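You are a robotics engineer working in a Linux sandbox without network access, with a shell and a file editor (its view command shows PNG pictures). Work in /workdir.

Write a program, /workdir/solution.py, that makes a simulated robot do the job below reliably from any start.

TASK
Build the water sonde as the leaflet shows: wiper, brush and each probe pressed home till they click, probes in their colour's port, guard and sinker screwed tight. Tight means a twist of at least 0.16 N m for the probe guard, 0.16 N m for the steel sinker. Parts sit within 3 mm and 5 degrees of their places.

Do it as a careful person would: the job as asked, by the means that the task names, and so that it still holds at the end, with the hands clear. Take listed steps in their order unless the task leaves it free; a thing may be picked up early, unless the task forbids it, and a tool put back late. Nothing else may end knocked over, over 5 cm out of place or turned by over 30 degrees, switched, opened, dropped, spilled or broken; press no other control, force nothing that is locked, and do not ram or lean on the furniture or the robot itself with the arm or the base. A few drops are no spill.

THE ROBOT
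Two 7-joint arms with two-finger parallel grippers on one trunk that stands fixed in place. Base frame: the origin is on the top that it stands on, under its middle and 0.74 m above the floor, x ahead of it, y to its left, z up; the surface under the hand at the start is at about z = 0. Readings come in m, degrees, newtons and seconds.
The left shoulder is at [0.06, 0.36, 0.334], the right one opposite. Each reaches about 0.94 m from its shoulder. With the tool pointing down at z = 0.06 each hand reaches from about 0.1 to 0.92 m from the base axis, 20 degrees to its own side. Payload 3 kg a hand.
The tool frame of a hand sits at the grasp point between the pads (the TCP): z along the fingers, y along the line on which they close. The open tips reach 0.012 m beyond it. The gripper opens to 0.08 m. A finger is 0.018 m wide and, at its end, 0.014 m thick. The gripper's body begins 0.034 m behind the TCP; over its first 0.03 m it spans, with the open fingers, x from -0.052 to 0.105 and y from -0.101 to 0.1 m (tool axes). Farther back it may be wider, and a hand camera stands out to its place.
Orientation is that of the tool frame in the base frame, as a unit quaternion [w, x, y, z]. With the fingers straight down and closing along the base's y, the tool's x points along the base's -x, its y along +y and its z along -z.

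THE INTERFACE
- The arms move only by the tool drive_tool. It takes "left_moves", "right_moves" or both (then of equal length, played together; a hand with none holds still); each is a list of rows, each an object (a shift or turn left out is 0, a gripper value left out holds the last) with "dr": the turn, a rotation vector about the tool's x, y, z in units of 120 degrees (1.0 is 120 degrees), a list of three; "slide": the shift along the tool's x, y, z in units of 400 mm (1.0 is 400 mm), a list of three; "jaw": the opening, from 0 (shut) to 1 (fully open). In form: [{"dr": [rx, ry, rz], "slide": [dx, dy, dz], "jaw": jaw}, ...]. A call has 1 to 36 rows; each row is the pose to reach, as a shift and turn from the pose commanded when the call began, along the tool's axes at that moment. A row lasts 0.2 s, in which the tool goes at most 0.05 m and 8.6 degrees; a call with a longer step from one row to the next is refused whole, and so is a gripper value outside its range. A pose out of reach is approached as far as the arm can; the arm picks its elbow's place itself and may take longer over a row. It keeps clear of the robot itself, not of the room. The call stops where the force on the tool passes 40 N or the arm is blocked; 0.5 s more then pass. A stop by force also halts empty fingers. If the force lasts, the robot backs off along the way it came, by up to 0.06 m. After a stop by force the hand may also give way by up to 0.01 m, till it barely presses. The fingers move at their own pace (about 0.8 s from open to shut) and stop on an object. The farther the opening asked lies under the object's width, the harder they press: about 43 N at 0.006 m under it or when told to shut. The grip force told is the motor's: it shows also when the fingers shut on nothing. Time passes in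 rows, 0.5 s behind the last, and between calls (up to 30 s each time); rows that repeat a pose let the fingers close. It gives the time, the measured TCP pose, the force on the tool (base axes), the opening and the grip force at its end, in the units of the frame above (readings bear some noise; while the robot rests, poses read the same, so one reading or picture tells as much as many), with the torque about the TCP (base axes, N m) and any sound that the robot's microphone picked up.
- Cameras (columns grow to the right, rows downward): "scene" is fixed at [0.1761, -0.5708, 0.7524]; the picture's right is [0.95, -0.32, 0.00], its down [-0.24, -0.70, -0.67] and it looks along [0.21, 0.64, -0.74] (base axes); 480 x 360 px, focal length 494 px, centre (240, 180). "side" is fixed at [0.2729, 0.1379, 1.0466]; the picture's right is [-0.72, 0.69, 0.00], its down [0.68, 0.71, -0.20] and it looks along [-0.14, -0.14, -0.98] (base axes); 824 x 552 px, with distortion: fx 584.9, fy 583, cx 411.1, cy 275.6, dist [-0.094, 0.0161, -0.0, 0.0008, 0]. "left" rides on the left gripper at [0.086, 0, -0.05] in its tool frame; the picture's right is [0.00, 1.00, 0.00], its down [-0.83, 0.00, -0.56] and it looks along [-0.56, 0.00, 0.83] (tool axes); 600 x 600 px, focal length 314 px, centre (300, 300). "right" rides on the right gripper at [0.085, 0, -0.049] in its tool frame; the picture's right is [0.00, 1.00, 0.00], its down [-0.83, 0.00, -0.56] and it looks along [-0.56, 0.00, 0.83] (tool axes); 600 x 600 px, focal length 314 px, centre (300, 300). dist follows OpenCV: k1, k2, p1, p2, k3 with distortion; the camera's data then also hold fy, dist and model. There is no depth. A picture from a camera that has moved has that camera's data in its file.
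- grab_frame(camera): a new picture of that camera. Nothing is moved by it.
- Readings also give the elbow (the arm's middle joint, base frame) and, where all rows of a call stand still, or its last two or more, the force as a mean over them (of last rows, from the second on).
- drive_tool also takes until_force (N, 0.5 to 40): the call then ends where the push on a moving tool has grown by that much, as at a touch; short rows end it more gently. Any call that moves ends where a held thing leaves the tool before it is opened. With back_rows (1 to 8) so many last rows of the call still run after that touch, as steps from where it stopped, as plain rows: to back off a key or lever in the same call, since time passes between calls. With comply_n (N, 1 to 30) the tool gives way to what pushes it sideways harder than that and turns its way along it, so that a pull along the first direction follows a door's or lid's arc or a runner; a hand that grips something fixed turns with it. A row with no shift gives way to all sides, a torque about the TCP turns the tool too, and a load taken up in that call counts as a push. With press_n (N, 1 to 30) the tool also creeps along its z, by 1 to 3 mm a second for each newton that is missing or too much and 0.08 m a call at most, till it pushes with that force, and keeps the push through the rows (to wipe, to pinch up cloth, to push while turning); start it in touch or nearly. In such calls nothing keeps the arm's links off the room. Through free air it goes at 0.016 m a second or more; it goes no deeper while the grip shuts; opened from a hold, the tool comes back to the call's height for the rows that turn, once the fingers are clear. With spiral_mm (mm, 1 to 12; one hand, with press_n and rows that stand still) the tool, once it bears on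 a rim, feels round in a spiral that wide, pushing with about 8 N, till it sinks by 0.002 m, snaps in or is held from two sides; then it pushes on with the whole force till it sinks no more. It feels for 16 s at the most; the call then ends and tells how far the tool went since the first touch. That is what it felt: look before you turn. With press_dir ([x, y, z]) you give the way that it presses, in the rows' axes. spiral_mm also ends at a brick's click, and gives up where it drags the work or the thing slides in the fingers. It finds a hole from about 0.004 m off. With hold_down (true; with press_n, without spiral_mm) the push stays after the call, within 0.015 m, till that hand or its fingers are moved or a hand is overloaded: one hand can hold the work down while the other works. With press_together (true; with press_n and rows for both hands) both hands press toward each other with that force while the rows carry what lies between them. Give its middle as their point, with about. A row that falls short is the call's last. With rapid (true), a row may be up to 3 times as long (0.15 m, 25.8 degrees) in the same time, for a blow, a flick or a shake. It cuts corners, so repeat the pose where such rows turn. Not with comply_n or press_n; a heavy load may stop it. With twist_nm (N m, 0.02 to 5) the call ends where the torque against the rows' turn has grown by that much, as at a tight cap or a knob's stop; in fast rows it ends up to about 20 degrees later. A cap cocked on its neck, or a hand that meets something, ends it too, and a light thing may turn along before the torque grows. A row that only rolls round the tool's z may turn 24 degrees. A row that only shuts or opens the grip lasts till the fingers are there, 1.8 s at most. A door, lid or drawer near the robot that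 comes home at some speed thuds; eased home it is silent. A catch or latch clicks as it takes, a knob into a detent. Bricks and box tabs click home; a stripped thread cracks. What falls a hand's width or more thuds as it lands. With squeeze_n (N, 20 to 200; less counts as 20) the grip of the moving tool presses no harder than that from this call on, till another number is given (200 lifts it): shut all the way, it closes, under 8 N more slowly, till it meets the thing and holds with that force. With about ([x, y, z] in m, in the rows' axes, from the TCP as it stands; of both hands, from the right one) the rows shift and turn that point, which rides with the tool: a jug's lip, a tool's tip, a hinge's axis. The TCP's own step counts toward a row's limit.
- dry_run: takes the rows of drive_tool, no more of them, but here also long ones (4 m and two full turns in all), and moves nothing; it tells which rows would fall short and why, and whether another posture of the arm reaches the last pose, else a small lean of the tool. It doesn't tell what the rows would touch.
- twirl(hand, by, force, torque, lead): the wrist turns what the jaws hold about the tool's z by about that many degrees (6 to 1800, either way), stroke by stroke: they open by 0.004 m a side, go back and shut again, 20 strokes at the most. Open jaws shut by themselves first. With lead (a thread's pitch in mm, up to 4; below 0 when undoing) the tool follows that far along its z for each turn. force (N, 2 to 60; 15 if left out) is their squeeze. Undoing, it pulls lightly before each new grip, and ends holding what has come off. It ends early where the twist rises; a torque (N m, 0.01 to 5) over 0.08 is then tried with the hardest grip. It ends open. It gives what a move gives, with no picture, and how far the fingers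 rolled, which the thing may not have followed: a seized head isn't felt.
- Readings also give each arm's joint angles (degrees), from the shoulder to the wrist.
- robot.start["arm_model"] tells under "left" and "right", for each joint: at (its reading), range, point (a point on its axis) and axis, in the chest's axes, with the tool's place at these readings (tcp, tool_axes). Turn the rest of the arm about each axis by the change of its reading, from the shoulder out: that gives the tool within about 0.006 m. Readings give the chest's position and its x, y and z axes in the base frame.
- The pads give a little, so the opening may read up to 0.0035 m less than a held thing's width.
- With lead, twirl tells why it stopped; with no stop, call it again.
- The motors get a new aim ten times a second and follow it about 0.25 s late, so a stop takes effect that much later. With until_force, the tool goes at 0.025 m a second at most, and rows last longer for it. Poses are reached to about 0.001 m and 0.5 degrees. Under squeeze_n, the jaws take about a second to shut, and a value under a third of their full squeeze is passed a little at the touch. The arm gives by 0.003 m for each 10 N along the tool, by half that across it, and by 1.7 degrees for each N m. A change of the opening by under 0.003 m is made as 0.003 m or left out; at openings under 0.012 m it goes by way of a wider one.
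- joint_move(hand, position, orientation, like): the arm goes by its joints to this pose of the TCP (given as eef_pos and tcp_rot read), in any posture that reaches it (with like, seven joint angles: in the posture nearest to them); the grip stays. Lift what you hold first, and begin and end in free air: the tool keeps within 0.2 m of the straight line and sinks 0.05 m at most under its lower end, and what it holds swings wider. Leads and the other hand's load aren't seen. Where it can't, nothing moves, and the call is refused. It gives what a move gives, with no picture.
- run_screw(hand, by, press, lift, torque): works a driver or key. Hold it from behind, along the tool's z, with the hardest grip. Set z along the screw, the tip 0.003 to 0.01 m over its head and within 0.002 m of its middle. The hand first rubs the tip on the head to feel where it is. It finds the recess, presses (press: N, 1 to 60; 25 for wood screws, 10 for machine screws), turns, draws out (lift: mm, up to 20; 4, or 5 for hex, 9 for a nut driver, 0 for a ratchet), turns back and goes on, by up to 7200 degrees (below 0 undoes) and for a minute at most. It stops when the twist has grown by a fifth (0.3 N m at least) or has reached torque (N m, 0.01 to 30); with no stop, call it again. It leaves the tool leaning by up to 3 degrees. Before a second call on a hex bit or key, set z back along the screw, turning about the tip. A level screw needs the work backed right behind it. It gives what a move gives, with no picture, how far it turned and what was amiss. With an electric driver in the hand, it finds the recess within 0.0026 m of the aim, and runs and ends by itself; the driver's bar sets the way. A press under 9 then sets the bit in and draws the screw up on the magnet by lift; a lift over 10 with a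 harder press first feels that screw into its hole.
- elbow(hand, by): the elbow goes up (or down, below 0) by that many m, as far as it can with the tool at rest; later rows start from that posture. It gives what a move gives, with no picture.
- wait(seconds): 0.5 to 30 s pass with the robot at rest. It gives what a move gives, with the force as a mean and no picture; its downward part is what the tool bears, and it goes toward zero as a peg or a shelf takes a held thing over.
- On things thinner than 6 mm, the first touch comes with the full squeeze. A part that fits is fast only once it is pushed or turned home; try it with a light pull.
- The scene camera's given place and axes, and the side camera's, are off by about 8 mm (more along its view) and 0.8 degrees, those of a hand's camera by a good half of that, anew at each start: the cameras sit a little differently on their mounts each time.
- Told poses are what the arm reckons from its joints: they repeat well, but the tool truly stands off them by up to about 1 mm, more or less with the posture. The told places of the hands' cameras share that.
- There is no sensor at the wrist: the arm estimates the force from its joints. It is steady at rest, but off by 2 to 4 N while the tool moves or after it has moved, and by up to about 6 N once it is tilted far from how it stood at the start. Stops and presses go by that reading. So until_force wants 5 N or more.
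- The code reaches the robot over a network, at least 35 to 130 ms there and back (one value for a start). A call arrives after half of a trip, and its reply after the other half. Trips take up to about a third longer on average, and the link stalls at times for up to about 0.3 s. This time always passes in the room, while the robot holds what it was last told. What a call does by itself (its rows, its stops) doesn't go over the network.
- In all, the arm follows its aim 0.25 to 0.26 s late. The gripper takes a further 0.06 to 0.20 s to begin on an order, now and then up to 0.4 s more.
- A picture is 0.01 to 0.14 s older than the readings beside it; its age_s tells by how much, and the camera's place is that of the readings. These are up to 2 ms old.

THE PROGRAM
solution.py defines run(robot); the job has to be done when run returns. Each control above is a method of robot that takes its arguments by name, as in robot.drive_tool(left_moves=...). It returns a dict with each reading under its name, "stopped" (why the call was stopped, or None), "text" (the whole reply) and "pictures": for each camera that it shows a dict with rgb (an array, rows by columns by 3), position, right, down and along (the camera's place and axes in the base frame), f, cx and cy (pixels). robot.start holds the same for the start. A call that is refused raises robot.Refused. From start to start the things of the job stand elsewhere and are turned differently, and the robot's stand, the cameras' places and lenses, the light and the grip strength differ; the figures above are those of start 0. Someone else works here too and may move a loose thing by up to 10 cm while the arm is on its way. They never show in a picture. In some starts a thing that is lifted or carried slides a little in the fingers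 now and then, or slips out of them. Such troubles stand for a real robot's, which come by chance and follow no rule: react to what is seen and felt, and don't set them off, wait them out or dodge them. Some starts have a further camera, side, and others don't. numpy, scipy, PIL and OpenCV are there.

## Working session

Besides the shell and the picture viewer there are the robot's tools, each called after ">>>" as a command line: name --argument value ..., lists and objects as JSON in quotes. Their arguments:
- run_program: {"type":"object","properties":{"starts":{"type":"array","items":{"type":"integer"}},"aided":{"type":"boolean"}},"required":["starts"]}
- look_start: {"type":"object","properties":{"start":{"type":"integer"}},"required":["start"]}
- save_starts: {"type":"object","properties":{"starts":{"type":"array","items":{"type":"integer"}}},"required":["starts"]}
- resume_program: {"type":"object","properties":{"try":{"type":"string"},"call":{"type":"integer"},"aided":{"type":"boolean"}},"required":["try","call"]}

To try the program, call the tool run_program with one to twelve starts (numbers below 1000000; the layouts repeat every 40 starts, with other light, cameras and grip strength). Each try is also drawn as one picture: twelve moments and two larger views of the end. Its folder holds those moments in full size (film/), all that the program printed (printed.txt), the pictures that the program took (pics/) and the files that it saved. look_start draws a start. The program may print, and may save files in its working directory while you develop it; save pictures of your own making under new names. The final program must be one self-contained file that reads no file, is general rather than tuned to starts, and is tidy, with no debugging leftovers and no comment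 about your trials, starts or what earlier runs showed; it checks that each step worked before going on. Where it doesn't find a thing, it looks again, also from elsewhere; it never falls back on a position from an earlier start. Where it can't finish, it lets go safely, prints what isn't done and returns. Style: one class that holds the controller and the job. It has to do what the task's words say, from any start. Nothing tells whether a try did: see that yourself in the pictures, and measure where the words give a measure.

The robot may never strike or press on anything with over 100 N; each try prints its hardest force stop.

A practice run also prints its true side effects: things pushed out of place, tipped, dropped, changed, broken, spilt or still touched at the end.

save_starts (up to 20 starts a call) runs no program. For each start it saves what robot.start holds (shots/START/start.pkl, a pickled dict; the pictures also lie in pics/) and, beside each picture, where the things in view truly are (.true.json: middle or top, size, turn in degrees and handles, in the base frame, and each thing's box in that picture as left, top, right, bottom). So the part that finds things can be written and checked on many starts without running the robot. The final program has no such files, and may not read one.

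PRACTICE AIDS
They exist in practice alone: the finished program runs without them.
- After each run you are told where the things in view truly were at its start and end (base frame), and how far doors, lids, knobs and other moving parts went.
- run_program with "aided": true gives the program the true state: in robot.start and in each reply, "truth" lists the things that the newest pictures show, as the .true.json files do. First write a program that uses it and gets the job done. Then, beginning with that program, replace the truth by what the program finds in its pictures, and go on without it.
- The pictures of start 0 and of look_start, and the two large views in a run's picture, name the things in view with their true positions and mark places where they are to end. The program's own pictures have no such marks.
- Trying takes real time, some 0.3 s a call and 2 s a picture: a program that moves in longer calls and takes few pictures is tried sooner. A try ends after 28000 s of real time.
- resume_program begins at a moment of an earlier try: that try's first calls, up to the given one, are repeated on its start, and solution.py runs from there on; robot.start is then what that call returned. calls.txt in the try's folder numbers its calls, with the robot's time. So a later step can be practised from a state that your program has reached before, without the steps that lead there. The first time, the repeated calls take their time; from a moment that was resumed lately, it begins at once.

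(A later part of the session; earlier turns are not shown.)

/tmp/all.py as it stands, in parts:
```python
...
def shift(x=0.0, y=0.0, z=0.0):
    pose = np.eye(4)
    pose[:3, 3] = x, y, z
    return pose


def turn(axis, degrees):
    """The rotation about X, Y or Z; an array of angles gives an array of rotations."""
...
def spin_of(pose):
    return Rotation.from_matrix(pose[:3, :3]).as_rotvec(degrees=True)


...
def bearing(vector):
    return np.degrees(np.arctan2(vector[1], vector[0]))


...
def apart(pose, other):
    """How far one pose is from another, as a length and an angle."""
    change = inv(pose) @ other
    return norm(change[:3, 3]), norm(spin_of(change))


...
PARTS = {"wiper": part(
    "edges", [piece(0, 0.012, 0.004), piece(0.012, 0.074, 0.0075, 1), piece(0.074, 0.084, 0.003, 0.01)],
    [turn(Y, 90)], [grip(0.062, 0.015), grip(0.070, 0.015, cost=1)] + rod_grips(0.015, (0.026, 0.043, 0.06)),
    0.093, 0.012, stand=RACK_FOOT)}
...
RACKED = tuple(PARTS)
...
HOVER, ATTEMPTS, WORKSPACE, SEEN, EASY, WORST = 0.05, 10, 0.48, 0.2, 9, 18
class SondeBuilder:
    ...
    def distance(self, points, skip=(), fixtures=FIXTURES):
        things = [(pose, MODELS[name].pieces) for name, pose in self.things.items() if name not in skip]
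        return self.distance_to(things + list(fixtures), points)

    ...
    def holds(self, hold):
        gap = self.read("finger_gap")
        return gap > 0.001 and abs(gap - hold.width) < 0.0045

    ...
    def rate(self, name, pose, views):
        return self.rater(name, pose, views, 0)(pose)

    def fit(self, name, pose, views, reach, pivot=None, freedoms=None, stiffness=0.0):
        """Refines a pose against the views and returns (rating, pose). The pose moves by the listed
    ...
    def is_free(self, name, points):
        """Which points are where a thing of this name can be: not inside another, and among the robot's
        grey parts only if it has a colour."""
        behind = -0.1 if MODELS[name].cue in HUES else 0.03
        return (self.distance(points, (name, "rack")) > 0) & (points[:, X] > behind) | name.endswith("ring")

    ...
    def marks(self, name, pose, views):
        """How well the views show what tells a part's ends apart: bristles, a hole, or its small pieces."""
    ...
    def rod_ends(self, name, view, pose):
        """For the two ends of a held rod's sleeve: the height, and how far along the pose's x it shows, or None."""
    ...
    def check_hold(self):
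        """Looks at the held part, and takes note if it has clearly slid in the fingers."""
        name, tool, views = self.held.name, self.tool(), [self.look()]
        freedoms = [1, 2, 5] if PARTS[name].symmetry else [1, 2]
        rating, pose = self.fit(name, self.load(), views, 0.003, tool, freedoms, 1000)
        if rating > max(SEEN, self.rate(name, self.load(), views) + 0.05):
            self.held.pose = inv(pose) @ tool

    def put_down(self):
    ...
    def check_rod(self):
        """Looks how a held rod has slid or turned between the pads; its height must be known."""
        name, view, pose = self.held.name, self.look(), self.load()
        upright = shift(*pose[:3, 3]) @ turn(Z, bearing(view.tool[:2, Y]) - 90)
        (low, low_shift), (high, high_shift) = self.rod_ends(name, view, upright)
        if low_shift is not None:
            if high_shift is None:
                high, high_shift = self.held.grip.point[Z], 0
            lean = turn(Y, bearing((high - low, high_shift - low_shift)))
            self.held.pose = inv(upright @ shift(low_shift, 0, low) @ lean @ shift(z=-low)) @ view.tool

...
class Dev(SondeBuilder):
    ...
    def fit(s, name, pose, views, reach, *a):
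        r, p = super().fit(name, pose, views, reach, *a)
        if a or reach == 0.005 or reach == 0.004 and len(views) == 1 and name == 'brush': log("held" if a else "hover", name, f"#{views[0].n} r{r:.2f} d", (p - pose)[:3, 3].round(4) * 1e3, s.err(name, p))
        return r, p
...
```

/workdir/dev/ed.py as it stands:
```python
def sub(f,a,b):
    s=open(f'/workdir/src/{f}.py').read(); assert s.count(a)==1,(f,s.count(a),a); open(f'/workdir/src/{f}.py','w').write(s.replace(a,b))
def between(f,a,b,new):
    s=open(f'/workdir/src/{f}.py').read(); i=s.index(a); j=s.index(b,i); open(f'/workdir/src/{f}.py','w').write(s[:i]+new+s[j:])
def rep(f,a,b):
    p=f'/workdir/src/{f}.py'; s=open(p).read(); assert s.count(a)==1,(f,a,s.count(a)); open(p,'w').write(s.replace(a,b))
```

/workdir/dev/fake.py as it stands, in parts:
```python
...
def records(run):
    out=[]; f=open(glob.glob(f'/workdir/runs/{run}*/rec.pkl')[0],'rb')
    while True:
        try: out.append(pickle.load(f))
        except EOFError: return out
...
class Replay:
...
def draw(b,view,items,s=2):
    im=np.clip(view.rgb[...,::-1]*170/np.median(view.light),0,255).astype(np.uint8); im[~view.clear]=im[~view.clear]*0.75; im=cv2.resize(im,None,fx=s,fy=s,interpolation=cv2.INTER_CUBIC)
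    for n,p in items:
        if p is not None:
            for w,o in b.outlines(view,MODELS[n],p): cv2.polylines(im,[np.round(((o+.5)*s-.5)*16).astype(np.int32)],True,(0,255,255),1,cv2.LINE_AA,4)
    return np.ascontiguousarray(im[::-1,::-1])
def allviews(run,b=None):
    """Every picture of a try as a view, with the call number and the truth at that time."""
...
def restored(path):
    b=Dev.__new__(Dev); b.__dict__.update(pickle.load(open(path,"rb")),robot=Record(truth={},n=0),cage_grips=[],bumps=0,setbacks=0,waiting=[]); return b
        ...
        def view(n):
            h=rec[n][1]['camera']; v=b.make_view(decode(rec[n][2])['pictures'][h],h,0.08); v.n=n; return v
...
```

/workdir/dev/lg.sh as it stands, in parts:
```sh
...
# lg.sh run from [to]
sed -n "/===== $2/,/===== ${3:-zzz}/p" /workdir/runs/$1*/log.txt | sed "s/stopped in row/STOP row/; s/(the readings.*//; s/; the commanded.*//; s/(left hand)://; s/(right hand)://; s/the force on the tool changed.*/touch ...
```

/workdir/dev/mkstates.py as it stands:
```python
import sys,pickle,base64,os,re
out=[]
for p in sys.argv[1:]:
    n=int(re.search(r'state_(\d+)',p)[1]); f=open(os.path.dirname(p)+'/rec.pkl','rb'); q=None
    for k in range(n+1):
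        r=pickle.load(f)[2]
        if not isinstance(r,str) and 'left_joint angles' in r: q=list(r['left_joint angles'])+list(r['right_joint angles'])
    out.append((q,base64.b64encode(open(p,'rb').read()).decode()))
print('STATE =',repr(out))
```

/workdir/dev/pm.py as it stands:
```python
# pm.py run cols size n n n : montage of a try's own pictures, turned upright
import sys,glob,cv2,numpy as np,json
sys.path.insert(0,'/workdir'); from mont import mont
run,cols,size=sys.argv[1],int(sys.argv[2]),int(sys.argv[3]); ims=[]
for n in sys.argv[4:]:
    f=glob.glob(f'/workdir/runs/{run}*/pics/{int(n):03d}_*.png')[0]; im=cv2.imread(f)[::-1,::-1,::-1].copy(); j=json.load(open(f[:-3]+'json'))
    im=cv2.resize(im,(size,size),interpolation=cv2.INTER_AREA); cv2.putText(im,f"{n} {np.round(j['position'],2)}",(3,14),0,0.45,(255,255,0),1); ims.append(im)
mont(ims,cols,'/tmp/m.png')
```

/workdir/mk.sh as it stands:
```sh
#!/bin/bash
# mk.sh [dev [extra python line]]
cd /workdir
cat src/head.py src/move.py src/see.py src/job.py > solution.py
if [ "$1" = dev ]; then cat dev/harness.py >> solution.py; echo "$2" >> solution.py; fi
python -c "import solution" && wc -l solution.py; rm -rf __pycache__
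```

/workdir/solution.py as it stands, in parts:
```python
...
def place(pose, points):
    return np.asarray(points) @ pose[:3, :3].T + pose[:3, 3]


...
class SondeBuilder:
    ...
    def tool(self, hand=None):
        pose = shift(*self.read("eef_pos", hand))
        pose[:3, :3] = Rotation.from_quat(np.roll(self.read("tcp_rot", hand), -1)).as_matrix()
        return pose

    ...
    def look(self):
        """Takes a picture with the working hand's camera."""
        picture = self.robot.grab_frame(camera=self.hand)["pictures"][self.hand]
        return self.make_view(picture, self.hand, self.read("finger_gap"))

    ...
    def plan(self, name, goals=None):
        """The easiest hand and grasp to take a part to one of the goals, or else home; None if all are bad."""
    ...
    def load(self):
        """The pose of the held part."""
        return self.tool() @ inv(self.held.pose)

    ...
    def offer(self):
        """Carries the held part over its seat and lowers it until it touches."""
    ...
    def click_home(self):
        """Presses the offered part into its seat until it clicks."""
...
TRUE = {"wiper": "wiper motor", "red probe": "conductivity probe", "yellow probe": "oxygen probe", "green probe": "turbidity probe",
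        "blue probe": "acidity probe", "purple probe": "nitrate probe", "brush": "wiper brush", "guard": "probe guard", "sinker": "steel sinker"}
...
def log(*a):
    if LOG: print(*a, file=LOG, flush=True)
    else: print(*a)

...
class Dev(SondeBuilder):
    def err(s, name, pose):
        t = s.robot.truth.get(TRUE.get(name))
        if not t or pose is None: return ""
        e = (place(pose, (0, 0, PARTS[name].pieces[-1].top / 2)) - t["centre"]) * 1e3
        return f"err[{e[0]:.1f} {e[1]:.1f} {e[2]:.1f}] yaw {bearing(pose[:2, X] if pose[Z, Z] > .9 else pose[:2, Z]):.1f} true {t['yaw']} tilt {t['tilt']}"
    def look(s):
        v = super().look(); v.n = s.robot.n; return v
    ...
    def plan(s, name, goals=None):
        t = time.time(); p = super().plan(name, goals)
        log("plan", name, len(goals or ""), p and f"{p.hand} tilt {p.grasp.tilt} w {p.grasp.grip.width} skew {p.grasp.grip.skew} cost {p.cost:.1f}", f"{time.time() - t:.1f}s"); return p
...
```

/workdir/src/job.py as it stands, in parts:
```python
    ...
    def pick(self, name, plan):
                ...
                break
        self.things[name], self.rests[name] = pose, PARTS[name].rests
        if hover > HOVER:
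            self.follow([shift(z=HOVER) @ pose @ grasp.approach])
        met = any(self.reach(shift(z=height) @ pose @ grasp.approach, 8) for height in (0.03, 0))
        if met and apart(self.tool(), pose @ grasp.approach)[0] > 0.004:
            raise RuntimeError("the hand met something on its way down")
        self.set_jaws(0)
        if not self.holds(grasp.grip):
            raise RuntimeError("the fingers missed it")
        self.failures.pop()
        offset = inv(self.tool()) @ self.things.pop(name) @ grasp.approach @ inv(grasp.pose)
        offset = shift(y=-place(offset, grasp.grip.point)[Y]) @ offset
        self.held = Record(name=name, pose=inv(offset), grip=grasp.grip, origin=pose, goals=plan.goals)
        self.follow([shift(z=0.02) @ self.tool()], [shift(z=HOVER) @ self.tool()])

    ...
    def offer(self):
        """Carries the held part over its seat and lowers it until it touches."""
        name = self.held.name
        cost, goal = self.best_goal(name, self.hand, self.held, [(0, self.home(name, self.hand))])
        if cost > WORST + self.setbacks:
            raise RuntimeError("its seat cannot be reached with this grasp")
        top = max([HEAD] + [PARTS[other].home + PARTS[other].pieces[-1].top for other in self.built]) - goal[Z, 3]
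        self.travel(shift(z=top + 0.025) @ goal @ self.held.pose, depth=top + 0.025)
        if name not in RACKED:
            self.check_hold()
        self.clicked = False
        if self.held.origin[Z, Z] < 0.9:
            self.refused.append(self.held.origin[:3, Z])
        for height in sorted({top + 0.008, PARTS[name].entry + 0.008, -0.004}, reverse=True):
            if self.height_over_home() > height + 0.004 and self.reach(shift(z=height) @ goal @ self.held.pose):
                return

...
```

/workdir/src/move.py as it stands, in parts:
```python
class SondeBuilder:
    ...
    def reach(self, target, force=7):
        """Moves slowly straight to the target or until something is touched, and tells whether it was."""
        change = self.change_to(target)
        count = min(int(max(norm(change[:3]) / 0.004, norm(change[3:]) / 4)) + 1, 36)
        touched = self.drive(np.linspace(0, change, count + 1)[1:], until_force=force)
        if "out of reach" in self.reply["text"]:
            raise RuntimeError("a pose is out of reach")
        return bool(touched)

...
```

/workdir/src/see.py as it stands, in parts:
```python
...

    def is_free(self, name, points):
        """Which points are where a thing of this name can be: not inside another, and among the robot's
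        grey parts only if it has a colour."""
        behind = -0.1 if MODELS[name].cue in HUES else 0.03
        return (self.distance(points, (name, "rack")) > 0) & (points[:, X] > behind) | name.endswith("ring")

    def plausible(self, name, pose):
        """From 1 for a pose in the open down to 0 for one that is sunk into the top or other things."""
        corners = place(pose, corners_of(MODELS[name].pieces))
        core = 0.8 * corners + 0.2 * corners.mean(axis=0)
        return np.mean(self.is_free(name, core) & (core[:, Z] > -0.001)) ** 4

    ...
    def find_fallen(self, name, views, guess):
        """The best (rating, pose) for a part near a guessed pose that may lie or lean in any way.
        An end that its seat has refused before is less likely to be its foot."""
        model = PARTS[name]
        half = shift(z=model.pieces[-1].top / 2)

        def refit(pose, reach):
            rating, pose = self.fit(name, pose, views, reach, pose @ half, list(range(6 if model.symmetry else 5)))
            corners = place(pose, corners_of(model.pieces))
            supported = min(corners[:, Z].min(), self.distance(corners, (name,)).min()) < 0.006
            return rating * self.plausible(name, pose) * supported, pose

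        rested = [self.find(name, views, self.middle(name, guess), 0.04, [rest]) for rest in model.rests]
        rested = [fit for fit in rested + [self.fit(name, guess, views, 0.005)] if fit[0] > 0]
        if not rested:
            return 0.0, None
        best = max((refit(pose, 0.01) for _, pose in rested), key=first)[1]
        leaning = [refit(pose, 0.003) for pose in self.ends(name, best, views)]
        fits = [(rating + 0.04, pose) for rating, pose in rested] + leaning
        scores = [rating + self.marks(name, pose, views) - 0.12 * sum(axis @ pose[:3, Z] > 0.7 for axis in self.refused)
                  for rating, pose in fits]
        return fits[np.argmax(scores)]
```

```bash
cd /workdir; cat > /tmp/e2.py <<'E'
from ed import *
rep('see','''    def is_free(self, name, points):''','''    def is_free(self, name, points, hollow=()):''')
rep('see','''(self.distance(points, (name, "rack")) > 0)''','''(self.distance(points, (name, "rack", *hollow)) > 0)''')
rep('see','''        """From 1 for a pose in the open down to 0 for one that is sunk into the top or other things."""''',
'''        """From 1 for a pose in the open down to 0 for one that is sunk into the top or other things.
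        The easel is open at its sides."""''')
rep('see','''self.is_free(name, core) &''','''self.is_free(name, core, ["easel"]) &''')
rep('see','''        An end that its seat has refused before is less likely to be its foot."""''',
'''        A pose that the fingers or the part's seat have not borne out before is less likely."""''')
rep('see','''        scores = [rating + self.marks(name, pose, views) - 0.12 * sum(axis @ pose[:3, Z] > 0.7 for axis in self.refused)
                  for rating, pose in fits]
''','''        scores = [rating + self.marks(name, pose, views) - 0.12 * sum(
            old[:3, Z] @ pose[:3, Z] > 0.7 and apart(old, pose)[0] < radius for old, radius in self.refused)
            for rating, pose in fits]
''')
rep('job','''            self.refused.append(self.held.origin[:3, Z])''','''            self.refused.append((self.held.origin, np.inf))''')
rep('job','''        if not self.holds(grasp.grip):
            raise RuntimeError("the fingers missed it")''','''        if not self.holds(grasp.grip):
            self.refused += [(pose, 0.015)] * (name not in RACKED)
            raise RuntimeError("the fingers missed it")''')
E
/tmp/py /tmp/e2.py && awk 'length>120' src/*.py; ls runs/056_start340/pics/*.png | sed 's/.*\///; s/_\(.\).*/\1/' | tr '\n' ' '; echo; grep -n grab runs/056_start340/calls.txt | cut -d: -f1 | tr '\n' ' '; echo;  ls runs/056_start342/pics/*.png | sed 's/.*\///; s/_\(.\).*/\1/' | tr '\n' ' '; echo; grep -n grab runs/056_start342/calls.txt | cut -d: -f1 | tr '\n' ' '
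```

```text
000l 000r 000s 000s 006l 009l 013l 016l 020l 023l 027l 035r 039r 043r 046r 050r 056r 059r 063r 069r 087r 128r 227r 230r 236r 241r 245r 250r 256r 282r 285r 289r 294r 300r 324r 333r 337r 340r 343r 347r 351r 369r 391l 408l 413l 432l 441l 444l 449l 456r 459r 462r 478r 481r 484r 488r 492r 495r 515r 518r 523r 526r 529r 535r 555r 559r 562r 570r 577r 580r 586r 589r 606r 609r 612r 621r 681r 684r 692l 700l 
5 8 11 14 17 20 23 30 33 36 39 42 47 50 53 57 72 107 197 200 205 210 213 218 223 246 249 252 257 262 283 292 295 298 301 305 308 325 345 361 366 384 393 396 400 407 410 413 428 431 434 437 441 444 463 466 471 474 477 482 502 505 508 516 523 526 531 534 551 554 557 565 624 627 634 642 
000l 000r 000s 000s 006l 009l 013l 016l 020l 023l 027l 035r 039r 042r 046r 050r 057r 061r 064r 071r 092r 111r 130r 149r 168r 185r 188r 196l 208l 332l 335l 341l 351l 374l 378l 381l 388r 405r 408r 416l 425l 482l 485l 489l 497l 
5 8 11 14 17 20 23 30 33 36 39 42 48 51 54 59 75 91 107 123 139 155 158 165 175 292 295 300 310 332 335 338 345 361 364 371 380 435 438 441 449 
```

```bash
cd /workdir; /tmp/py /workdir/dev/pm.py 056_start340 4 350 69 87 128 227 230 236 250 256; cp /tmp/m.png /tmp/m1.png;  /tmp/py /workdir/dev/pm.py 056_start342 4 350 196 208 332 351; python -c "
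import cv2,numpy as np
cv2.imwrite('/tmp/m.png',np.vstack([cv2.imread('/tmp/m1.png'),cv2.imread('/tmp/m.png')]))"; sed -n '57,200p' runs/056_start340/calls.txt | awk '{printf "%s:%s%s ", $1,$2,($4=="drive_tool"?"":":" substr($4,1,4))}'
```

```text
57:95.6:grab 58:97.3 59:99.5 60:100.8 61:101.8 62:102.5:dry_ 63:107.5 64:110.6 65:112.2 66:113.7 67:115.2 68:116.0 69:116.9 70:118.6 71:119.6 72:119.8:grab 73:120.8 74:122.1 75:123.5 76:124.3 77:125.2 78:126.4 79:127.8 80:128.6 81:129.5 82:130.8 83:132.2 84:133.0 85:133.8 86:135.2 87:136.6 88:137.4 89:138.3 90:139.5 91:140.9 92:141.8 93:142.6 94:144.0 95:145.4 96:147.7 97:148.5 98:149.3 99:150.1 100:150.9 101:151.9 102:153.7 103:154.5 104:155.3 105:156.5 106:157.5 107:157.6:grab 108:158.7 109:160.0 110:161.4 111:162.3 112:163.1 113:164.4 114:165.8 115:166.6 116:167.4 117:168.8 118:170.2 119:171.1 120:171.9 121:173.2 122:174.6 123:175.4 124:176.3 125:177.6 126:179.0 127:179.8 128:180.6 129:181.9 130:183.4 131:184.2 132:185.0 133:186.3 134:187.8 135:188.6 136:189.4 137:190.8 138:192.2 139:193.0 140:193.8 141:195.2 142:196.6 143:197.4 144:198.2 145:199.6 146:201.0 147:201.8 148:202.6 149:203.9 150:205.3 151:206.2 152:207.0 153:208.4 154:209.8 155:210.6 156:211.4 157:212.8 158:214.2 159:215.1 160:215.9 161:217.2 162:218.7 163:219.5 164:220.3 165:221.6 166:223.0 167:223.9 168:224.8 169:226.2 170:227.6 171:228.4 172:229.2 173:230.6 174:232.0 175:232.9 176:233.7 177:235.1 178:236.6 179:238.8 180:239.6 181:240.4 182:241.2 183:242.2 184:244.0 185:245.2 186:245.8:dry_ 187:250.8 188:253.6 189:256.7 190:257.7 191:258.8 192:260.0 193:261.4 194:263.1 195:263.2:dry_ 196:266.7 197:266.8:grab 198:267.0:dry_ 199:268.9 200:269.0:grab 
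```

View /tmp/m.png

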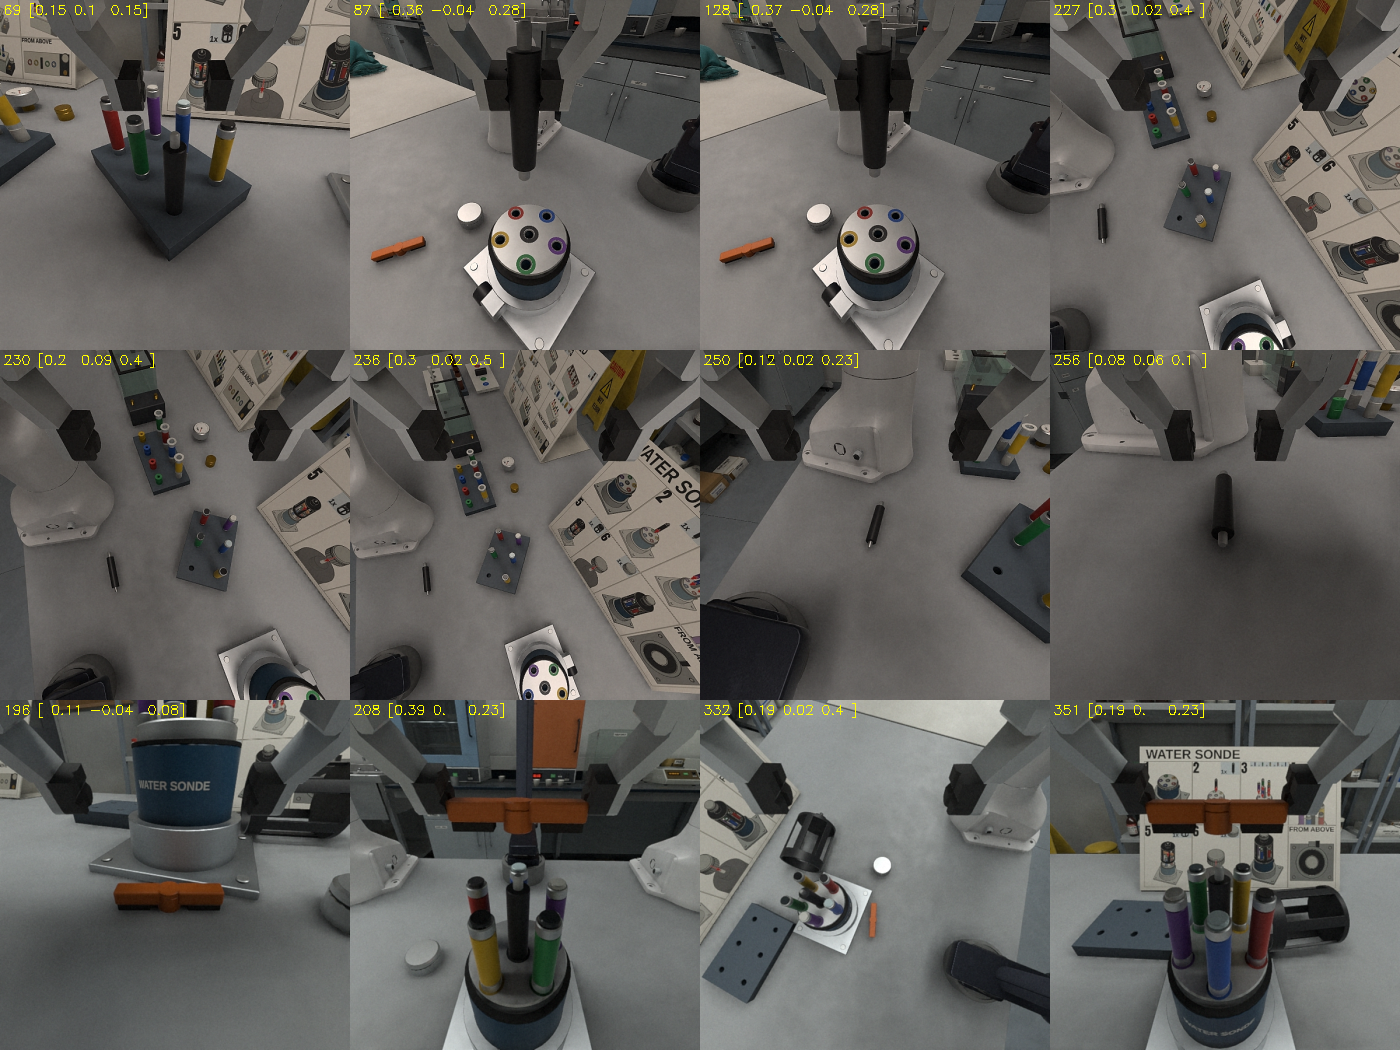

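```bash
cd /workdir; ./mk.sh dev; python dev/mkstates.py runs/057_start340/state_0.pkl >> solution.py; cat >> solution.py <<'E'
def SCRIPT(b):
    b.hand = "right"; name = "wiper"
    p = b.plan(name); o = b.things.pop(name)
    b.held = Record(name=name, pose=p.grasp.pose, grip=p.grasp.grip, origin=o, goals=None)
    def show(tag):
        b.look(); t = b.robot.truth[TRUE[name]]; log(tag, "true in tool", (place(inv(b.tool()), t["centre"]) * 1e3).round(1), "believed", (place(inv(b.held.pose), (0, 0, 0.042)) * 1e3).round(1), t["tilt"], "tool z", b.tool()[:3, Z].round(3), b.err(name, b.load()), {k: v for k, v in t.items() if k not in ("centre", "name")})
    show("carried")
    old = b.check_rod
    def cr():
        show("before"); old(); show("after")
    b.check_rod = cr
    b.offer(); b.click_home()
E
```

```text
1620 solution.py
```

>>> resume_program --try "056_start340" --call 63 --aided true

```text
start 340: the program ran to its end; ended at 245 s after 124 calls; force stops 2, the hardest at 41 N; side effects: sn wiper is still touched; picture: runs/059_start340/film.png
truly, at the start (base frame, m): wiper motor middle [0.241, 0.125, 0.052], turned -126.0 degrees; acidity probe middle [0.311, 0.137, 0.047], turned -126.0 degrees; conductivity probe middle [0.3, 0.206, 0.047], turned -126.0 degrees; oxygen probe middle [0.282, 0.096, 0.047], turned -126.0 degrees; turbidity probe middle [0.271, 0.166, 0.047], turned -126.0 degrees; nitrate probe middle [0.34, 0.177, 0.047], turned -126.0 degrees; wiper brush middle [0.397, -0.261, 0.008], turned -26.0 degrees; probe guard middle [0.571, -0.336, 0.043], turned 142.0 degrees; steel sinker middle [0.292, -0.229, 0.011], turned 87.0 degrees; leaflet middle [0.561, 0.007, 0.133], turned -83.0 degrees;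 bleed knob middle [0.39, 0.36, 0.01], turned -90.0 degrees; extraction cartridge middle [0.295, 0.341, 0.047], turned -90.0 degrees; probe block middle [0.291, 0.151, 0.011], turned -126.0 degrees; vacuum gauge middle [0.4, 0.45, 0.017], turned -90.0 degrees; extraction cartridge middle [0.295, 0.387, 0.047], turned -90.0 degrees
truly, at the end (base frame, m): wiper motor middle [0.287, -0.106, 0.147], turned 77.0 degrees; acidity probe middle [0.311, 0.136, 0.047], turned -126.0 degrees; conductivity probe middle [0.3, 0.206, 0.047], turned -126.0 degrees; oxygen probe middle [0.282, 0.096, 0.047], turned -126.0 degrees; turbidity probe middle [0.271, 0.166, 0.047], turned -126.0 degrees; nitrate probe middle [0.34, 0.177, 0.047], turned -126.0 degrees; wiper brush middle [0.397, -0.261, 0.008], turned -26.0 degrees; probe guard middle [0.571, -0.336, 0.043], turned 142.0 degrees; steel sinker middle [0.292, -0.229, 0.011], turned 87.0 degrees; probe block middle [0.291, 0.151, 0.011], turned -126.0 degrees; leaflet middle [0.561, 0.007, 0.133], turned -83.0 degrees; leaflet middle [0.604, 0.64, 0.133], turned -90.0 degrees
Traceback (most recent call last):
  File "solution.py", line 1617, in run
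    try: SCRIPT(b) if SCRIPT else b.work()
         ~~~~~~^^^
  File "solution.py", line 1633, in SCRIPT
    b.offer(); b.click_home()
               ~~~~~~~~~~~~^^
  File "solution.py", line 1371, in click_home
    self.feel_for_seat()
    ~~~~~~~~~~~~~~~~~~^^
  File "solution.py", line 1365, in feel_for_seat
    raise RuntimeError("it did not find its seat")
RuntimeError: it did not find its seat

time 244.7
```

```bash
cd /workdir; sed "s/stopped in row/STOP row/; s/(the readings.*//; s/; the commanded.*//; s/(left hand)://; s/(right hand)://; s/the force on the tool changed.*/touch/; s/'//g; s/until_force/uf/; s/ q\[[^]]*\]//" runs/059_start340/log.txt | cut -c1-330 | head -64
```

```text
plan wiper 0 right tilt 12 w 0.015 skew 0 cost 2.8 3.5s
carried true in tool [ 6.5 -0.4 19.5] believed [ 4.2  0.  19.6] 17 tool z [ 0.002 -0.126 -0.992] err[-2.3 0.8 -0.1] yaw 136.3 true 9.0 tilt 17 {size: [0.015, 0.015, 0.084], yaw: 9.0, tilt: 17, foot_top_z: [0.14, 0.226]}
  #3 t114.7 r 13  p[0.2916 -0.1001 0.1915] F[0 2 -3] Tz0.11 g0.0147
  #4 t116.4 r 5 {uf: 7} p[0.2910 -0.1007 0.1750] F[-1 1 -1] Tz0.16 g0.0147
  #5 t117.9 r 7 {uf: 7} p[0.2913 -0.1004 0.1670] F[-1 0 -0] Tz0.13 g0.0147 STOP row 4  touch
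  #6 t119.3 r 4 {press_n: 12} p[0.2913 -0.1001 0.1670] F[-2 -3 12] Tz0.09 g0.0147
  #7 t120.1 r 1  p[0.2902 -0.1006 0.1769] F[-1 -0 -3] Tz0.06 g0.0147
  #8 t120.9 r 1  p[0.2928 -0.1019 0.1794] F[-1 0 -2] Tz0.18 g0.0147
  #9 t122.7 r 7 {uf: 7} p[0.2932 -0.1017 0.1670] F[2 -1 -2] Tz0.20 g0.0147 STOP row 6  touch
  #10 t123.7 r 2  p[0.2924 -0.1027 0.2463] F[-1 2 -3] Tz0.02 g0.0147
before true in tool [ 6.5 -0.1 19.4] believed [ 4.2  0.  19.6] 0 tool z [-0.153 -0.139 -0.978] err[-1.6 -1.7 0.3] yaw -152.3 true 79.0 tilt 0 {size: [0.015, 0.015, 0.084], yaw: 79.0, tilt: 0, foot_top_z: [0.184, 0.269]}
after true in tool [ 6.3 -0.1 18.4] believed [ 3.1 -1.6 19.4] 0 tool z [-0.153 -0.139 -0.978] err[-3.5 -1.1 -0.3] yaw -137.3 true 79.0 tilt 0 {size: [0.015, 0.015, 0.084], yaw: 79.0, tilt: 0, foot_top_z: [0.185, 0.269]}
  #14 t125.3 r 2  p[0.2940 -0.0998 0.1722] F[1 1 -1] Tz0.03 g0.0147
  #15 t126.6 r 7 {uf: 7} p[0.2937 -0.0997 0.1670] F[0 0 -0] Tz0.19 g0.0147 STOP row 3  touch
  #16 t128.1 r 4 {press_n: 12} p[0.2937 -0.0995 0.1670] F[0 -1 11] Tz0.16 g0.0147
  #17 t129.0 r 1  p[0.2935 -0.1005 0.1700] F[0 -1 -2] Tz0.11 g0.0147
  #18 t129.8 r 1  p[0.2941 -0.0992 0.1722] F[1 0 -3] Tz0.05 g0.0147
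  #19 t131.2 r 7 {uf: 7} p[0.2950 -0.0991 0.1670] F[1 0 -2] Tz0.05 g0.0147 STOP row 4  touch
  #20 t132.6 r 4 {press_n: 12} p[0.2950 -0.0988 0.1670] F[-1 -2 12] Tz0.18 g0.0147
  #21 t133.4 r 1  p[0.2941 -0.0994 0.1697] F[1 0 -3] Tz0.06 g0.0147
  #22 t134.2 r 1  p[0.2923 -0.1020 0.1715] F[0 1 -3] Tz0.16 g0.0147
  #23 t135.5 r 7 {uf: 7} p[0.2917 -0.1016 0.1667] F[-1 2 -1] Tz0.03 g0.0147 STOP row 3  touch
  #24 t136.9 r 4 {press_n: 12} p[0.2921 -0.1014 0.1667] F[-3 1 12] Tz0.01 g0.0147
  #25 t137.8 r 1  p[0.2916 -0.1027 0.1698] F[0 2 -4] Tz0.09 g0.0147
  #26 t138.6 r 1  p[0.2951 -0.1010 0.1711] F[-0 1 -5] Tz0.19 g0.0147
  #27 t139.9 r 7 {uf: 7} p[0.2952 -0.1008 0.1668] F[-1 1 -2] Tz0.05 g0.0147 STOP row 3  touch
  #28 t141.3 r 4 {press_n: 12} p[0.2956 -0.1005 0.1668] F[-2 -2 12] Tz-0.01 g0.0147
  #29 t142.1 r 1  p[0.2942 -0.1013 0.1696] F[0 0 -4] Tz0.14 g0.0147
  #30 t142.9 r 1  p[0.2937 -0.1019 0.1715] F[-0 1 -5] Tz0.07 g0.0147
  #31 t144.2 r 7 {uf: 7} p[0.2943 -0.1022 0.1666] F[-1 0 -0] Tz0.09 g0.0147 STOP row 3  touch
  #32 t145.7 r 4 {press_n: 12} p[0.2943 -0.1019 0.1666] F[0 -2 10] Tz0.19 g0.0147
  #33 t146.5 r 1  p[0.2935 -0.1029 0.1697] F[-2 1 -4] Tz0.06 g0.0147
  #34 t147.3 r 1  p[0.2930 -0.0980 0.1720] F[-0 0 -3] Tz0.08 g0.0147
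  #35 t148.7 r 7 {uf: 7} p[0.2928 -0.0983 0.1630] F[-0 1 -0] Tz0.17 g0.0147 STOP row 4  the force on the tool passed its limit at 40 N 
  #36 t150.9 r 8 {press_n: 30} p[0.2931 -0.0975 0.1555] F[-4 -3 30] Tz0.05 g0.0147
  #37 t151.7 r 1  p[0.2933 -0.0973 0.1554] F[-4 -1 32] Tz0.07 g0.0147
  #38 t152.5 r 1  p[0.2932 -0.0972 0.1553] F[-2 -2 34] Tz0.09 g0.0147
  #39 t153.3 r 1  p[0.2933 -0.0971 0.1551] F[-2 -1 36] Tz0.12 g0.0147
  #40 t154.2 r 1  p[0.2934 -0.0973 0.1544] F[-2 -1 38] Tz0.32 g0.0147
  #41 t155.2 r 1  p[0.2931 -0.0975 0.1548] F[-1 -1 0] Tz0.09 g0.0147 STOP row 1  the force on the tool passed its limit at 41 N 
  #42 t157.0 r 6 {press_n: 2} p[0.2931 -0.0975 0.1548] F[-1 -1 2] Tz0.04 g0.0147
  #43 t157.8 r 1  p[0.2939 -0.0972 0.1685] F[0 -0 -4] Tz0.06 g0.0147
  #44 t158.7 r 1  p[0.2942 -0.0996 0.1674] F[-0 0 -3] Tz0.16 g0.0147
  #45 t159.9 r 7 {uf: 7} p[0.2939 -0.0992 0.1622] F[0 1 -2] Tz0.07 g0.0147 STOP row 3  touch
  #46 t161.0 r 2  p[0.2942 -0.0993 0.2421] F[1 3 -4] Tz0.14 g0.0147
before true in tool [ 3.6 -0.3 14.7] believed [ 2.  -1.6 15.2] 5 tool z [-0.177 -0.159 -0.971] err[-2.1 -0.1 -0.1] yaw -137.4 true 77.0 tilt 5 {size: [0.015, 0.015, 0.084], yaw: 77.0, tilt: 5, foot_top_z: [0.184, 0.27]}
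after true in tool [ 3.6 -0.3 14.7] believed [ 4.1 -3.5 14.5] 5 tool z [-0.177 -0.159 -0.971] err[-1.8 2.7 0.1] yaw -137.4 true 77.0 tilt 5 {size: [0.015, 0.015, 0.084], yaw: 77.0, tilt: 5, foot_top_z: [0.184, 0.27]}
  #50 t162.6 r 2  p[0.2911 -0.1048 0.1676] F[1 1 -1] Tz0.07 g0.0147
  #51 t163.9 r 7 {uf: 7} p[0.2917 -0.1041 0.1622] F[0 1 -1] Tz0.07 g0.0147 STOP row 4  touch
  #52 t165.3 r 4 {press_n: 12} p[0.2919 -0.1041 0.1622] F[-2 -0 12] Tz0.10 g0.0147
  #53 t166.1 r 1  p[0.2909 -0.1059 0.1653] F[0 0 -3] Tz0.09 g0.0147
  #54 t166.9 r 1  p[0.2930 -0.1027 0.1665] F[-1 -1 -3] Tz0.11 g0.0147
  #55 t168.2 r 7 {uf: 7} p[0.2933 -0.1025 0.1623] F[-1 0 -1] Tz0.16 g0.0147 STOP row 3  touch
  #56 t169.6 r 4 {press_n: 12} p[0.2932 -0.1024 0.1623] F[-1 -2 11] Tz0.34 g0.0147
  #57 t170.4 r 1  p[0.2923 -0.1037 0.1649] F[-1 -1 -3] Tz0.07 g0.0147
  #58 t171.2 r 1  p[0.2894 -0.1064 0.1664] F[1 -1 -3] Tz-0.06 g0.0147
  #59 t172.6 r 7 {uf: 7} p[0.2900 -0.1058 0.1623] F[2 -1 -0] Tz0.12 g0.0147 STOP row 3  touch
  #60 t174.0 r 4 {press_n: 12} p[0.2902 -0.1059 0.1623] F[-0 -1 10] Tz0.08 g0.0147
  #61 t174.8 r 1  p[0.2897 -0.1069 0.1651] F[1 -1 -3] Tz-0.04 g0.0147
  #62 t175.6 r 1  p[0.2927 -0.1049 0.1669] F[-1 -2 -3] Tz0.16 g0.0147
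  #63 t176.9 r 7 {uf: 7} p[0.2930 -0.1049 0.1622] F[-1 -0 -0] Tz0.16 g0.0147 STOP row 3  touch
  #64 t178.4 r 4 {press_n: 12} p[0.2932 -0.1049 0.1622] F[-3 -1 10] Tz0.14 g0.0147
  #65 t179.2 r 1  p[0.2927 -0.1059 0.1649] F[-1 1 -3] Tz0.07 g0.0147
  #66 t180.0 r 1  p[0.2915 -0.1064 0.1670] F[-0 0 -4] Tz0.12 g0.0147
```

```bash
cd /workdir; cat > /tmp/e3.py <<'E'
from ed import *
rep('job','''        name, tool, views = self.held.name, self.tool(), [self.look()]
        freedoms = [1, 2, 5] if PARTS[name].symmetry else [1, 2]
        rating, pose = self.fit(name, self.load(), views, 0.003, tool, freedoms, 1000)
        if rating > max(SEEN, self.rate(name, self.load(), views) + 0.05):
            self.held.pose = inv(pose) @ tool
''','''        name, view = self.held.name, self.look()
        expected, freedoms = view.tool @ inv(self.held.pose), [1, 2, 5] if PARTS[name].symmetry else [1, 2]
        rating, pose = self.fit(name, expected, [view], 0.003, view.tool, freedoms, 1000)
        if rating > max(SEEN, self.rate(name, expected, [view]) + 0.05):
            self.held.pose = inv(pose) @ view.tool
''')
rep('job','''        name, view, pose = self.held.name, self.look(), self.load()
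        upright = shift(*pose[:3, 3]) @ turn(Z, bearing(view.tool[:2, Y]) - 90)
''','''        name, view = self.held.name, self.look()
        upright = shift(*(view.tool @ inv(self.held.pose))[:3, 3]) @ turn(Z, bearing(view.tool[:2, Y]) - 90)
''')
E
/tmp/py /tmp/e3.py; cat > /tmp/a4.py <<'E'
from fake import *
b=restored('/workdir/runs/057_start340/state_0.pkl'); b.refused=[]; b.failures=[]; b.hand='right'
p=b.plan('wiper'); o=b.things.pop('wiper')
b,V=allviews('059_start340',b); print([v.n for v in V]); ims=[]
rec=records('059_start340')
for v in V[1:]:
    t=v.truth['wiper motor']; true=place(inv(v.tool),t['centre'])
    prev=[r[2] for r in rec[:v.n] if r[0]=='drive_tool'][-1]
    print(v.n,'settle',((v.tool[:3,3]-prev['right_eef_pos'])*1e3).round(1),'true',(true*1e3).round(1),t['tilt'])
    for dz in (-.001,0,.001):
        b.held=Record(name='wiper',pose=p.grasp.pose,grip=p.grasp.grip); l=v.tool@inv(b.held.pose)
        b.held.pose=inv(shift(z=t['centre'][2]+dz-place(l,(0,0,.042))[2])@l)@v.tool
        b.look=lambda:v; l=v.tool@inv(b.held.pose)
        ends=list(b.rod_ends('wiper',v,shift(*l[:3,3])@turn(Z,bearing(v.tool[:2,Y])-90)))
        b.check_rod(); l=v.tool@inv(b.held.pose)
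        print('   dz',dz,ends,'believed',(place(inv(b.held.pose),(0,0,.042))*1e3).round(1),'tilt',np.degrees(np.arccos(l[Z,Z])).round(1))
        if dz==0 and v.n in (V[2].n,V[5].n): ims.append(draw(b,v,[('wiper',l)],2)[0:750,400:800])
cv2.imwrite('/tmp/m.png',np.hstack(ims))
E
/tmp/py /tmp/a4.py
```

```text
plan wiper 0 right tilt 12 w 0.015 skew 0 cost 2.8 3.6s
[1, 11, 12, 13, 47, 48, 49]
11 settle [ 1.9 -0.4 -0.4] true [ 5.2 -1.7 19.3] 0
   dz -0.001 [(0.012, np.float64(0.0012500000000000133)), (0.074, np.float64(0.011000000000000022))] believed [-1.2 -0.  22. ] tilt 8.9
   dz 0 [(0.012, np.float64(0.00025000000000001237)), (0.074, np.float64(0.005250000000000017))] believed [ 1.8 -0.  20.1] tilt 4.6
   dz 0.001 [(0.012, np.float64(-0.0007499999999999885)), (0.074, np.float64(-0.001249999999999989))] believed [ 5.1 -0.  18.2] tilt 0.5
12 settle [ 2.  -0.3 -0.4] true [ 4.8 -1.7 18.3] 0
   dz -0.001 [(0.012, np.float64(0.00025000000000001237)), (0.074, np.float64(0.005250000000000017))] believed [ 1.8 -0.  20.1] tilt 4.6
   dz 0 [(0.012, np.float64(-0.0009999999999999887)), (0.074, np.float64(-0.001249999999999989))] believed [ 5.2 -0.  18.2] tilt 0.2
   dz 0.001 [(0.012, np.float64(-0.0019999999999999896)), (0.074, np.float64(-0.007249999999999994))] believed [ 8.4 -0.  16.6] tilt 4.8
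13 settle [ 1.8 -0.4  0.2] true [ 5.2 -1.6 18.8] 0
   dz -0.001 [(0.012, np.float64(0.0007500000000000128)), (0.074, np.float64(0.00850000000000002))] believed [ 0.1 -0.1 21.1] tilt 7.1
   dz 0 [(0.012, np.float64(-0.0002499999999999881)), (0.074, np.float64(0.003000000000000015))] believed [ 3.  -0.1 19.3] tilt 3.0
   dz 0.001 [(0.012, np.float64(-0.001249999999999989)), (0.074, np.float64(-0.00249999999999999))] believed [ 5.9 -0.1 17.6] tilt 1.2
47 settle [ 1.9 -0.8 -0.4] true [ 2.7 -2.2 14.4] 5
   dz -0.001 [(0.012, np.float64(0.0025000000000000144)), (0.074, np.float64(0.007250000000000019))] believed [-2.5 -0.1 16.8] tilt 4.4
   dz 0 [(0.012, np.float64(0.0012500000000000133)), (0.074, np.float64(-0.0027499999999999903))] believed [ 2.6 -0.1 14.5] tilt 3.7
   dz 0.001 [(0.012, np.float64(1.214306433183765e-17)), (0.074, np.float64(-0.014))] believed [ 8.3 -0.1 12.8] tilt 12.7
48 settle [ 1.9 -0.7 -0.4] true [ 2.6 -2.1 14.5] 5
   dz -0.001 [(0.012, np.float64(0.0025000000000000144)), (0.074, np.float64(0.007250000000000019))] believed [-2.5 -0.1 16.8] tilt 4.4
   dz 0 [(0.012, np.float64(0.0012500000000000133)), (0.074, np.float64(-0.00249999999999999))] believed [ 2.4 -0.1 14.5] tilt 3.5
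   dz 0.001 [(0.012, np.float64(1.214306433183765e-17)), (0.074, np.float64(-0.014))] believed [ 8.3 -0.1 12.8] tilt 12.7
49 settle [ 1.9 -0.7 -0.6] true [ 2.6 -2.1 14.3] 5
   dz -0.001 [(0.012, np.float64(0.002250000000000014)), (0.074, np.float64(0.0060000000000000175))] believed [-1.8 -0.1 16.5] tilt 3.5
   dz 0 [(0.012, np.float64(0.001000000000000013)), (0.074, np.float64(-0.003999999999999991))] believed [ 3.3 -0.1 14.3] tilt 4.6
   dz 0.001 [(0.012, np.float64(-0.0002499999999999881)), (0.074, np.float64(-0.01375))] believed [ 8.2 -0.1 12.6] tilt 12.3
```

View /tmp/m.png

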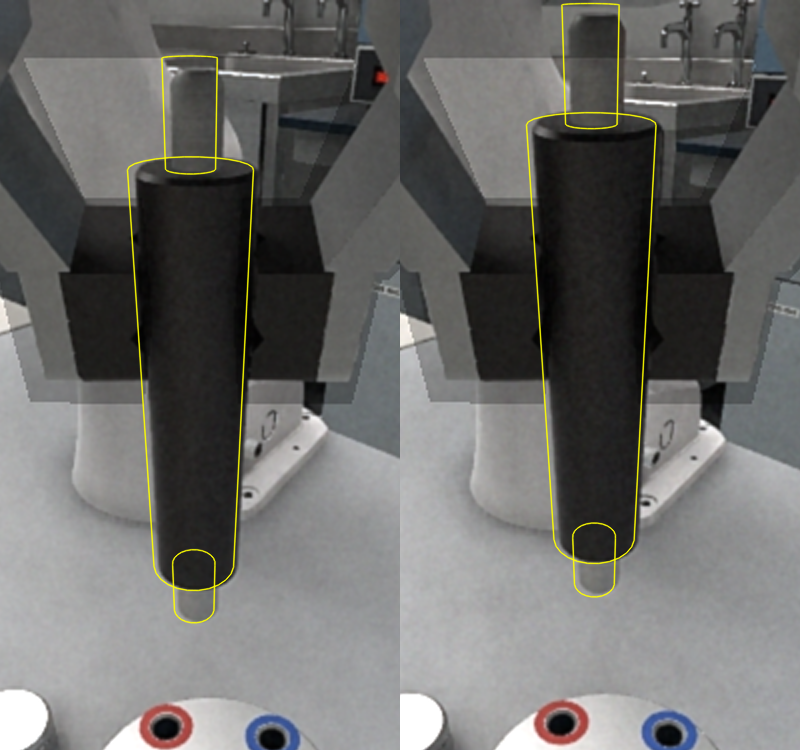

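```bash
cd /workdir; cat > /tmp/a5.py <<'E'
from fake import *
for run in ('059_start340','054_start323'):
    rec=records(run); b=restored('/workdir/runs/057_start340/state_0.pkl' if '340' in run else '/workdir/runs/054_start323/state_378.pkl')
    b,V=allviews(run,b)
    print(list(rec[V[0].n][2].keys()), {k:v for k,v in rec[V[0].n][2]['pictures'][V[0].hand].items() if k!='rgb'})
    for v in V[:30]:
        prev=[r[2] for r in rec[:v.n] if r[0] in('drive_tool','start')][-1]; b.reply=prev; T=b.tool(v.hand); d=inv(T)@v.tool
        nxt=rec[v.n][2].get(v.hand+'_eef_pos')
        print(v.n,v.hand[0],(d[:3,3]*1e3).round(1),spin_of(d).round(2),'base',((v.tool-T)[:3,3]*1e3).round(1), nxt and (np.subtract(nxt,T[:3,3])*1e3).round(1))
E
/tmp/py /tmp/a5.py
```

```text
['stopped', 'text', 'taken', 'truth', 'pictures'] {'position': array([ 0.3733, -0.0643,  0.2573]), 'right': array([-0.4942, -0.8629,  0.1059]), 'down': array([-0.7219,  0.4752,  0.5031]), 'along': array([-0.4844,  0.1723, -0.8577]), 'f': 313.8, 'cx': 300.0, 'cy': 300.0, 'age_s': 0.047}
1 r [1.6 1.1 0.9] [ 0.23  0.27 -0.08] base [ 0.8 -1.8 -0.7] None
11 r [1.2 1.6 0.1] [-0.02  0.21  0.09] base [ 1.9 -0.4 -0.4] None
12 r [1.4 1.6 0.1] [-0.01  0.22  0.09] base [ 2.  -0.3 -0.4] None
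13 r [ 1.   1.5 -0.4] [0.01 0.23 0.08] base [ 1.8 -0.4  0.2] None
47 r [0.9 1.9 0.2] [-0.02  0.3   0.05] base [ 1.9 -0.8 -0.4] None
48 r [1.  1.8 0.2] [-0.03  0.3   0.05] base [ 1.9 -0.7 -0.4] None
49 r [1.  1.8 0.3] [-0.04  0.31  0.03] base [ 1.9 -0.7 -0.6] None
['stopped', 'text', 'taken', 'truth', 'pictures'] {'position': array([0.1951, 0.2203, 0.4939]), 'right': array([-0.0021,  1.    , -0.0002]), 'down': array([0.9119, 0.002 , 0.4103]), 'along': array([ 0.4103,  0.0007, -0.9119]), 'f': 313.8, 'cx': 300.0, 'cy': 300.0, 'age_s': 0.03}
5 l [-0.1  0.4 -0.3] [-0.05  0.09  0.05] base [0.1 0.4 0.3] None
8 l [-0.2  0.3 -0.4] [0.05 0.07 0.11] base [0.3 0.3 0.3] None
11 l [0.5 0.9 0. ] [-0.05  0.06  0.02] base [ 0.5  1.  -0. ] None
14 l [ 0.1 -0.4 -0.3] [-0.12 -0.11  0.04] base [ 0.1 -0.4  0.3] None
19 l [ 0.7  0.8 -0.1] [0.13 0.07 0.03] base [0.3 1.  0.1] None
22 l [ 1.7 -0.  -0.4] [ 0.16 -0.07 -0.04] base [1.3 1.1 0.4] None
25 l [ 1.2 -0.9 -0.5] [ 0.11 -0.19  0.04] base [ 1.5 -0.2  0.5] None
32 r [ 0.1  0.  -0.2] [-0.    0.07 -0.07] base [-0.1  0.   0.2] None
35 r [ 0.1 -0.3 -0.1] [-0.    0.   -0.04] base [-0.1 -0.3  0.1] None
38 r [ 0.2 -0.  -0. ] [ 0.    0.02 -0.04] base [-0.2 -0.   0.1] None
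41 r [-0.4  0.2  0.1] [-0.09 -0.11 -0.03] base [ 0.1  0.4 -0.1] None
44 r [ 0.1 -0.4 -0.3] [ 0.03  0.08 -0.09] base [-0.3 -0.3  0.3] None
50 r [-0.4  0.1 -0. ] [ 0.03 -0.02 -0.01] base [0.2 0.4 0. ] None
53 r [-1.  -0.4 -0.4] [ 0.06 -0.11 -0.03] base [-0.6  0.9  0.4] None
56 r [-0.7 -0.8 -0.3] [ 0.04 -0.11  0.07] base [-1.1  0.1  0.4] None
61 r [-0.4 -1.1 -0.2] [ 0.08 -0.09 -0.05] base [-1.1 -0.1  0.2] None
77 r [ 0.4 -0.9  0.3] [ 0.01 -0.03  0.02] base [-0.6 -0.8 -0.3] None
93 r [-1.1 -0.3 -0.2] [ 0.03 -0.2   0.02] base [-0.3  1.1  0.2] None
111 r [-0.7  0.1 -0.3] [ 0.03 -0.13 -0.06] base [0.3 0.6 0.3] None
131 r [-1.2 -0.4 -0.2] [ 0.01 -0.09  0.05] base [-0.3  1.2  0.2] None
148 r [-0.9 -0.3 -0.3] [ 0.05 -0.17 -0.02] base [-0.4  0.8  0.3] None
159 r [-0.3  0.4 -0.1] [-0.07 -0.07 -0.1 ] base [-0.3  0.4  0.1] None
162 r [-0.4  0.1 -0. ] [-0.01 -0.15 -0.04] base [ 0.   0.4 -0.1] None
166 r [-0.9 -0.7 -0.1] [ 0.13 -0.    0.04] base [-1.2 -0.   0.1] None
170 r [ 0.1 -0.4  0. ] [-0.01 -0.02 -0.01] base [-0.3 -0.3 -0. ] None
174 r [-1.1 -0.4 -0.4] [ 0.01 -0.09 -0.03] base [-0.5  1.1  0.4] None
177 r [-1.  -0.1 -0.4] [ 0.06 -0.09 -0.05] base [-0.8  0.7  0.4] None
192 r [ 0.   0.2 -0.1] [ 0.01 -0.05 -0.02] base [-0.1  0.2  0.2] None
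195 r [-0.2 -0.1  0.2] [-0.09 -0.01 -0.08] base [ 0.2 -0.  -0.3] None
199 r [-1.2 -0.9 -0.2] [0.17 0.01 0.01] base [-1.4  0.4  0.2] None
```

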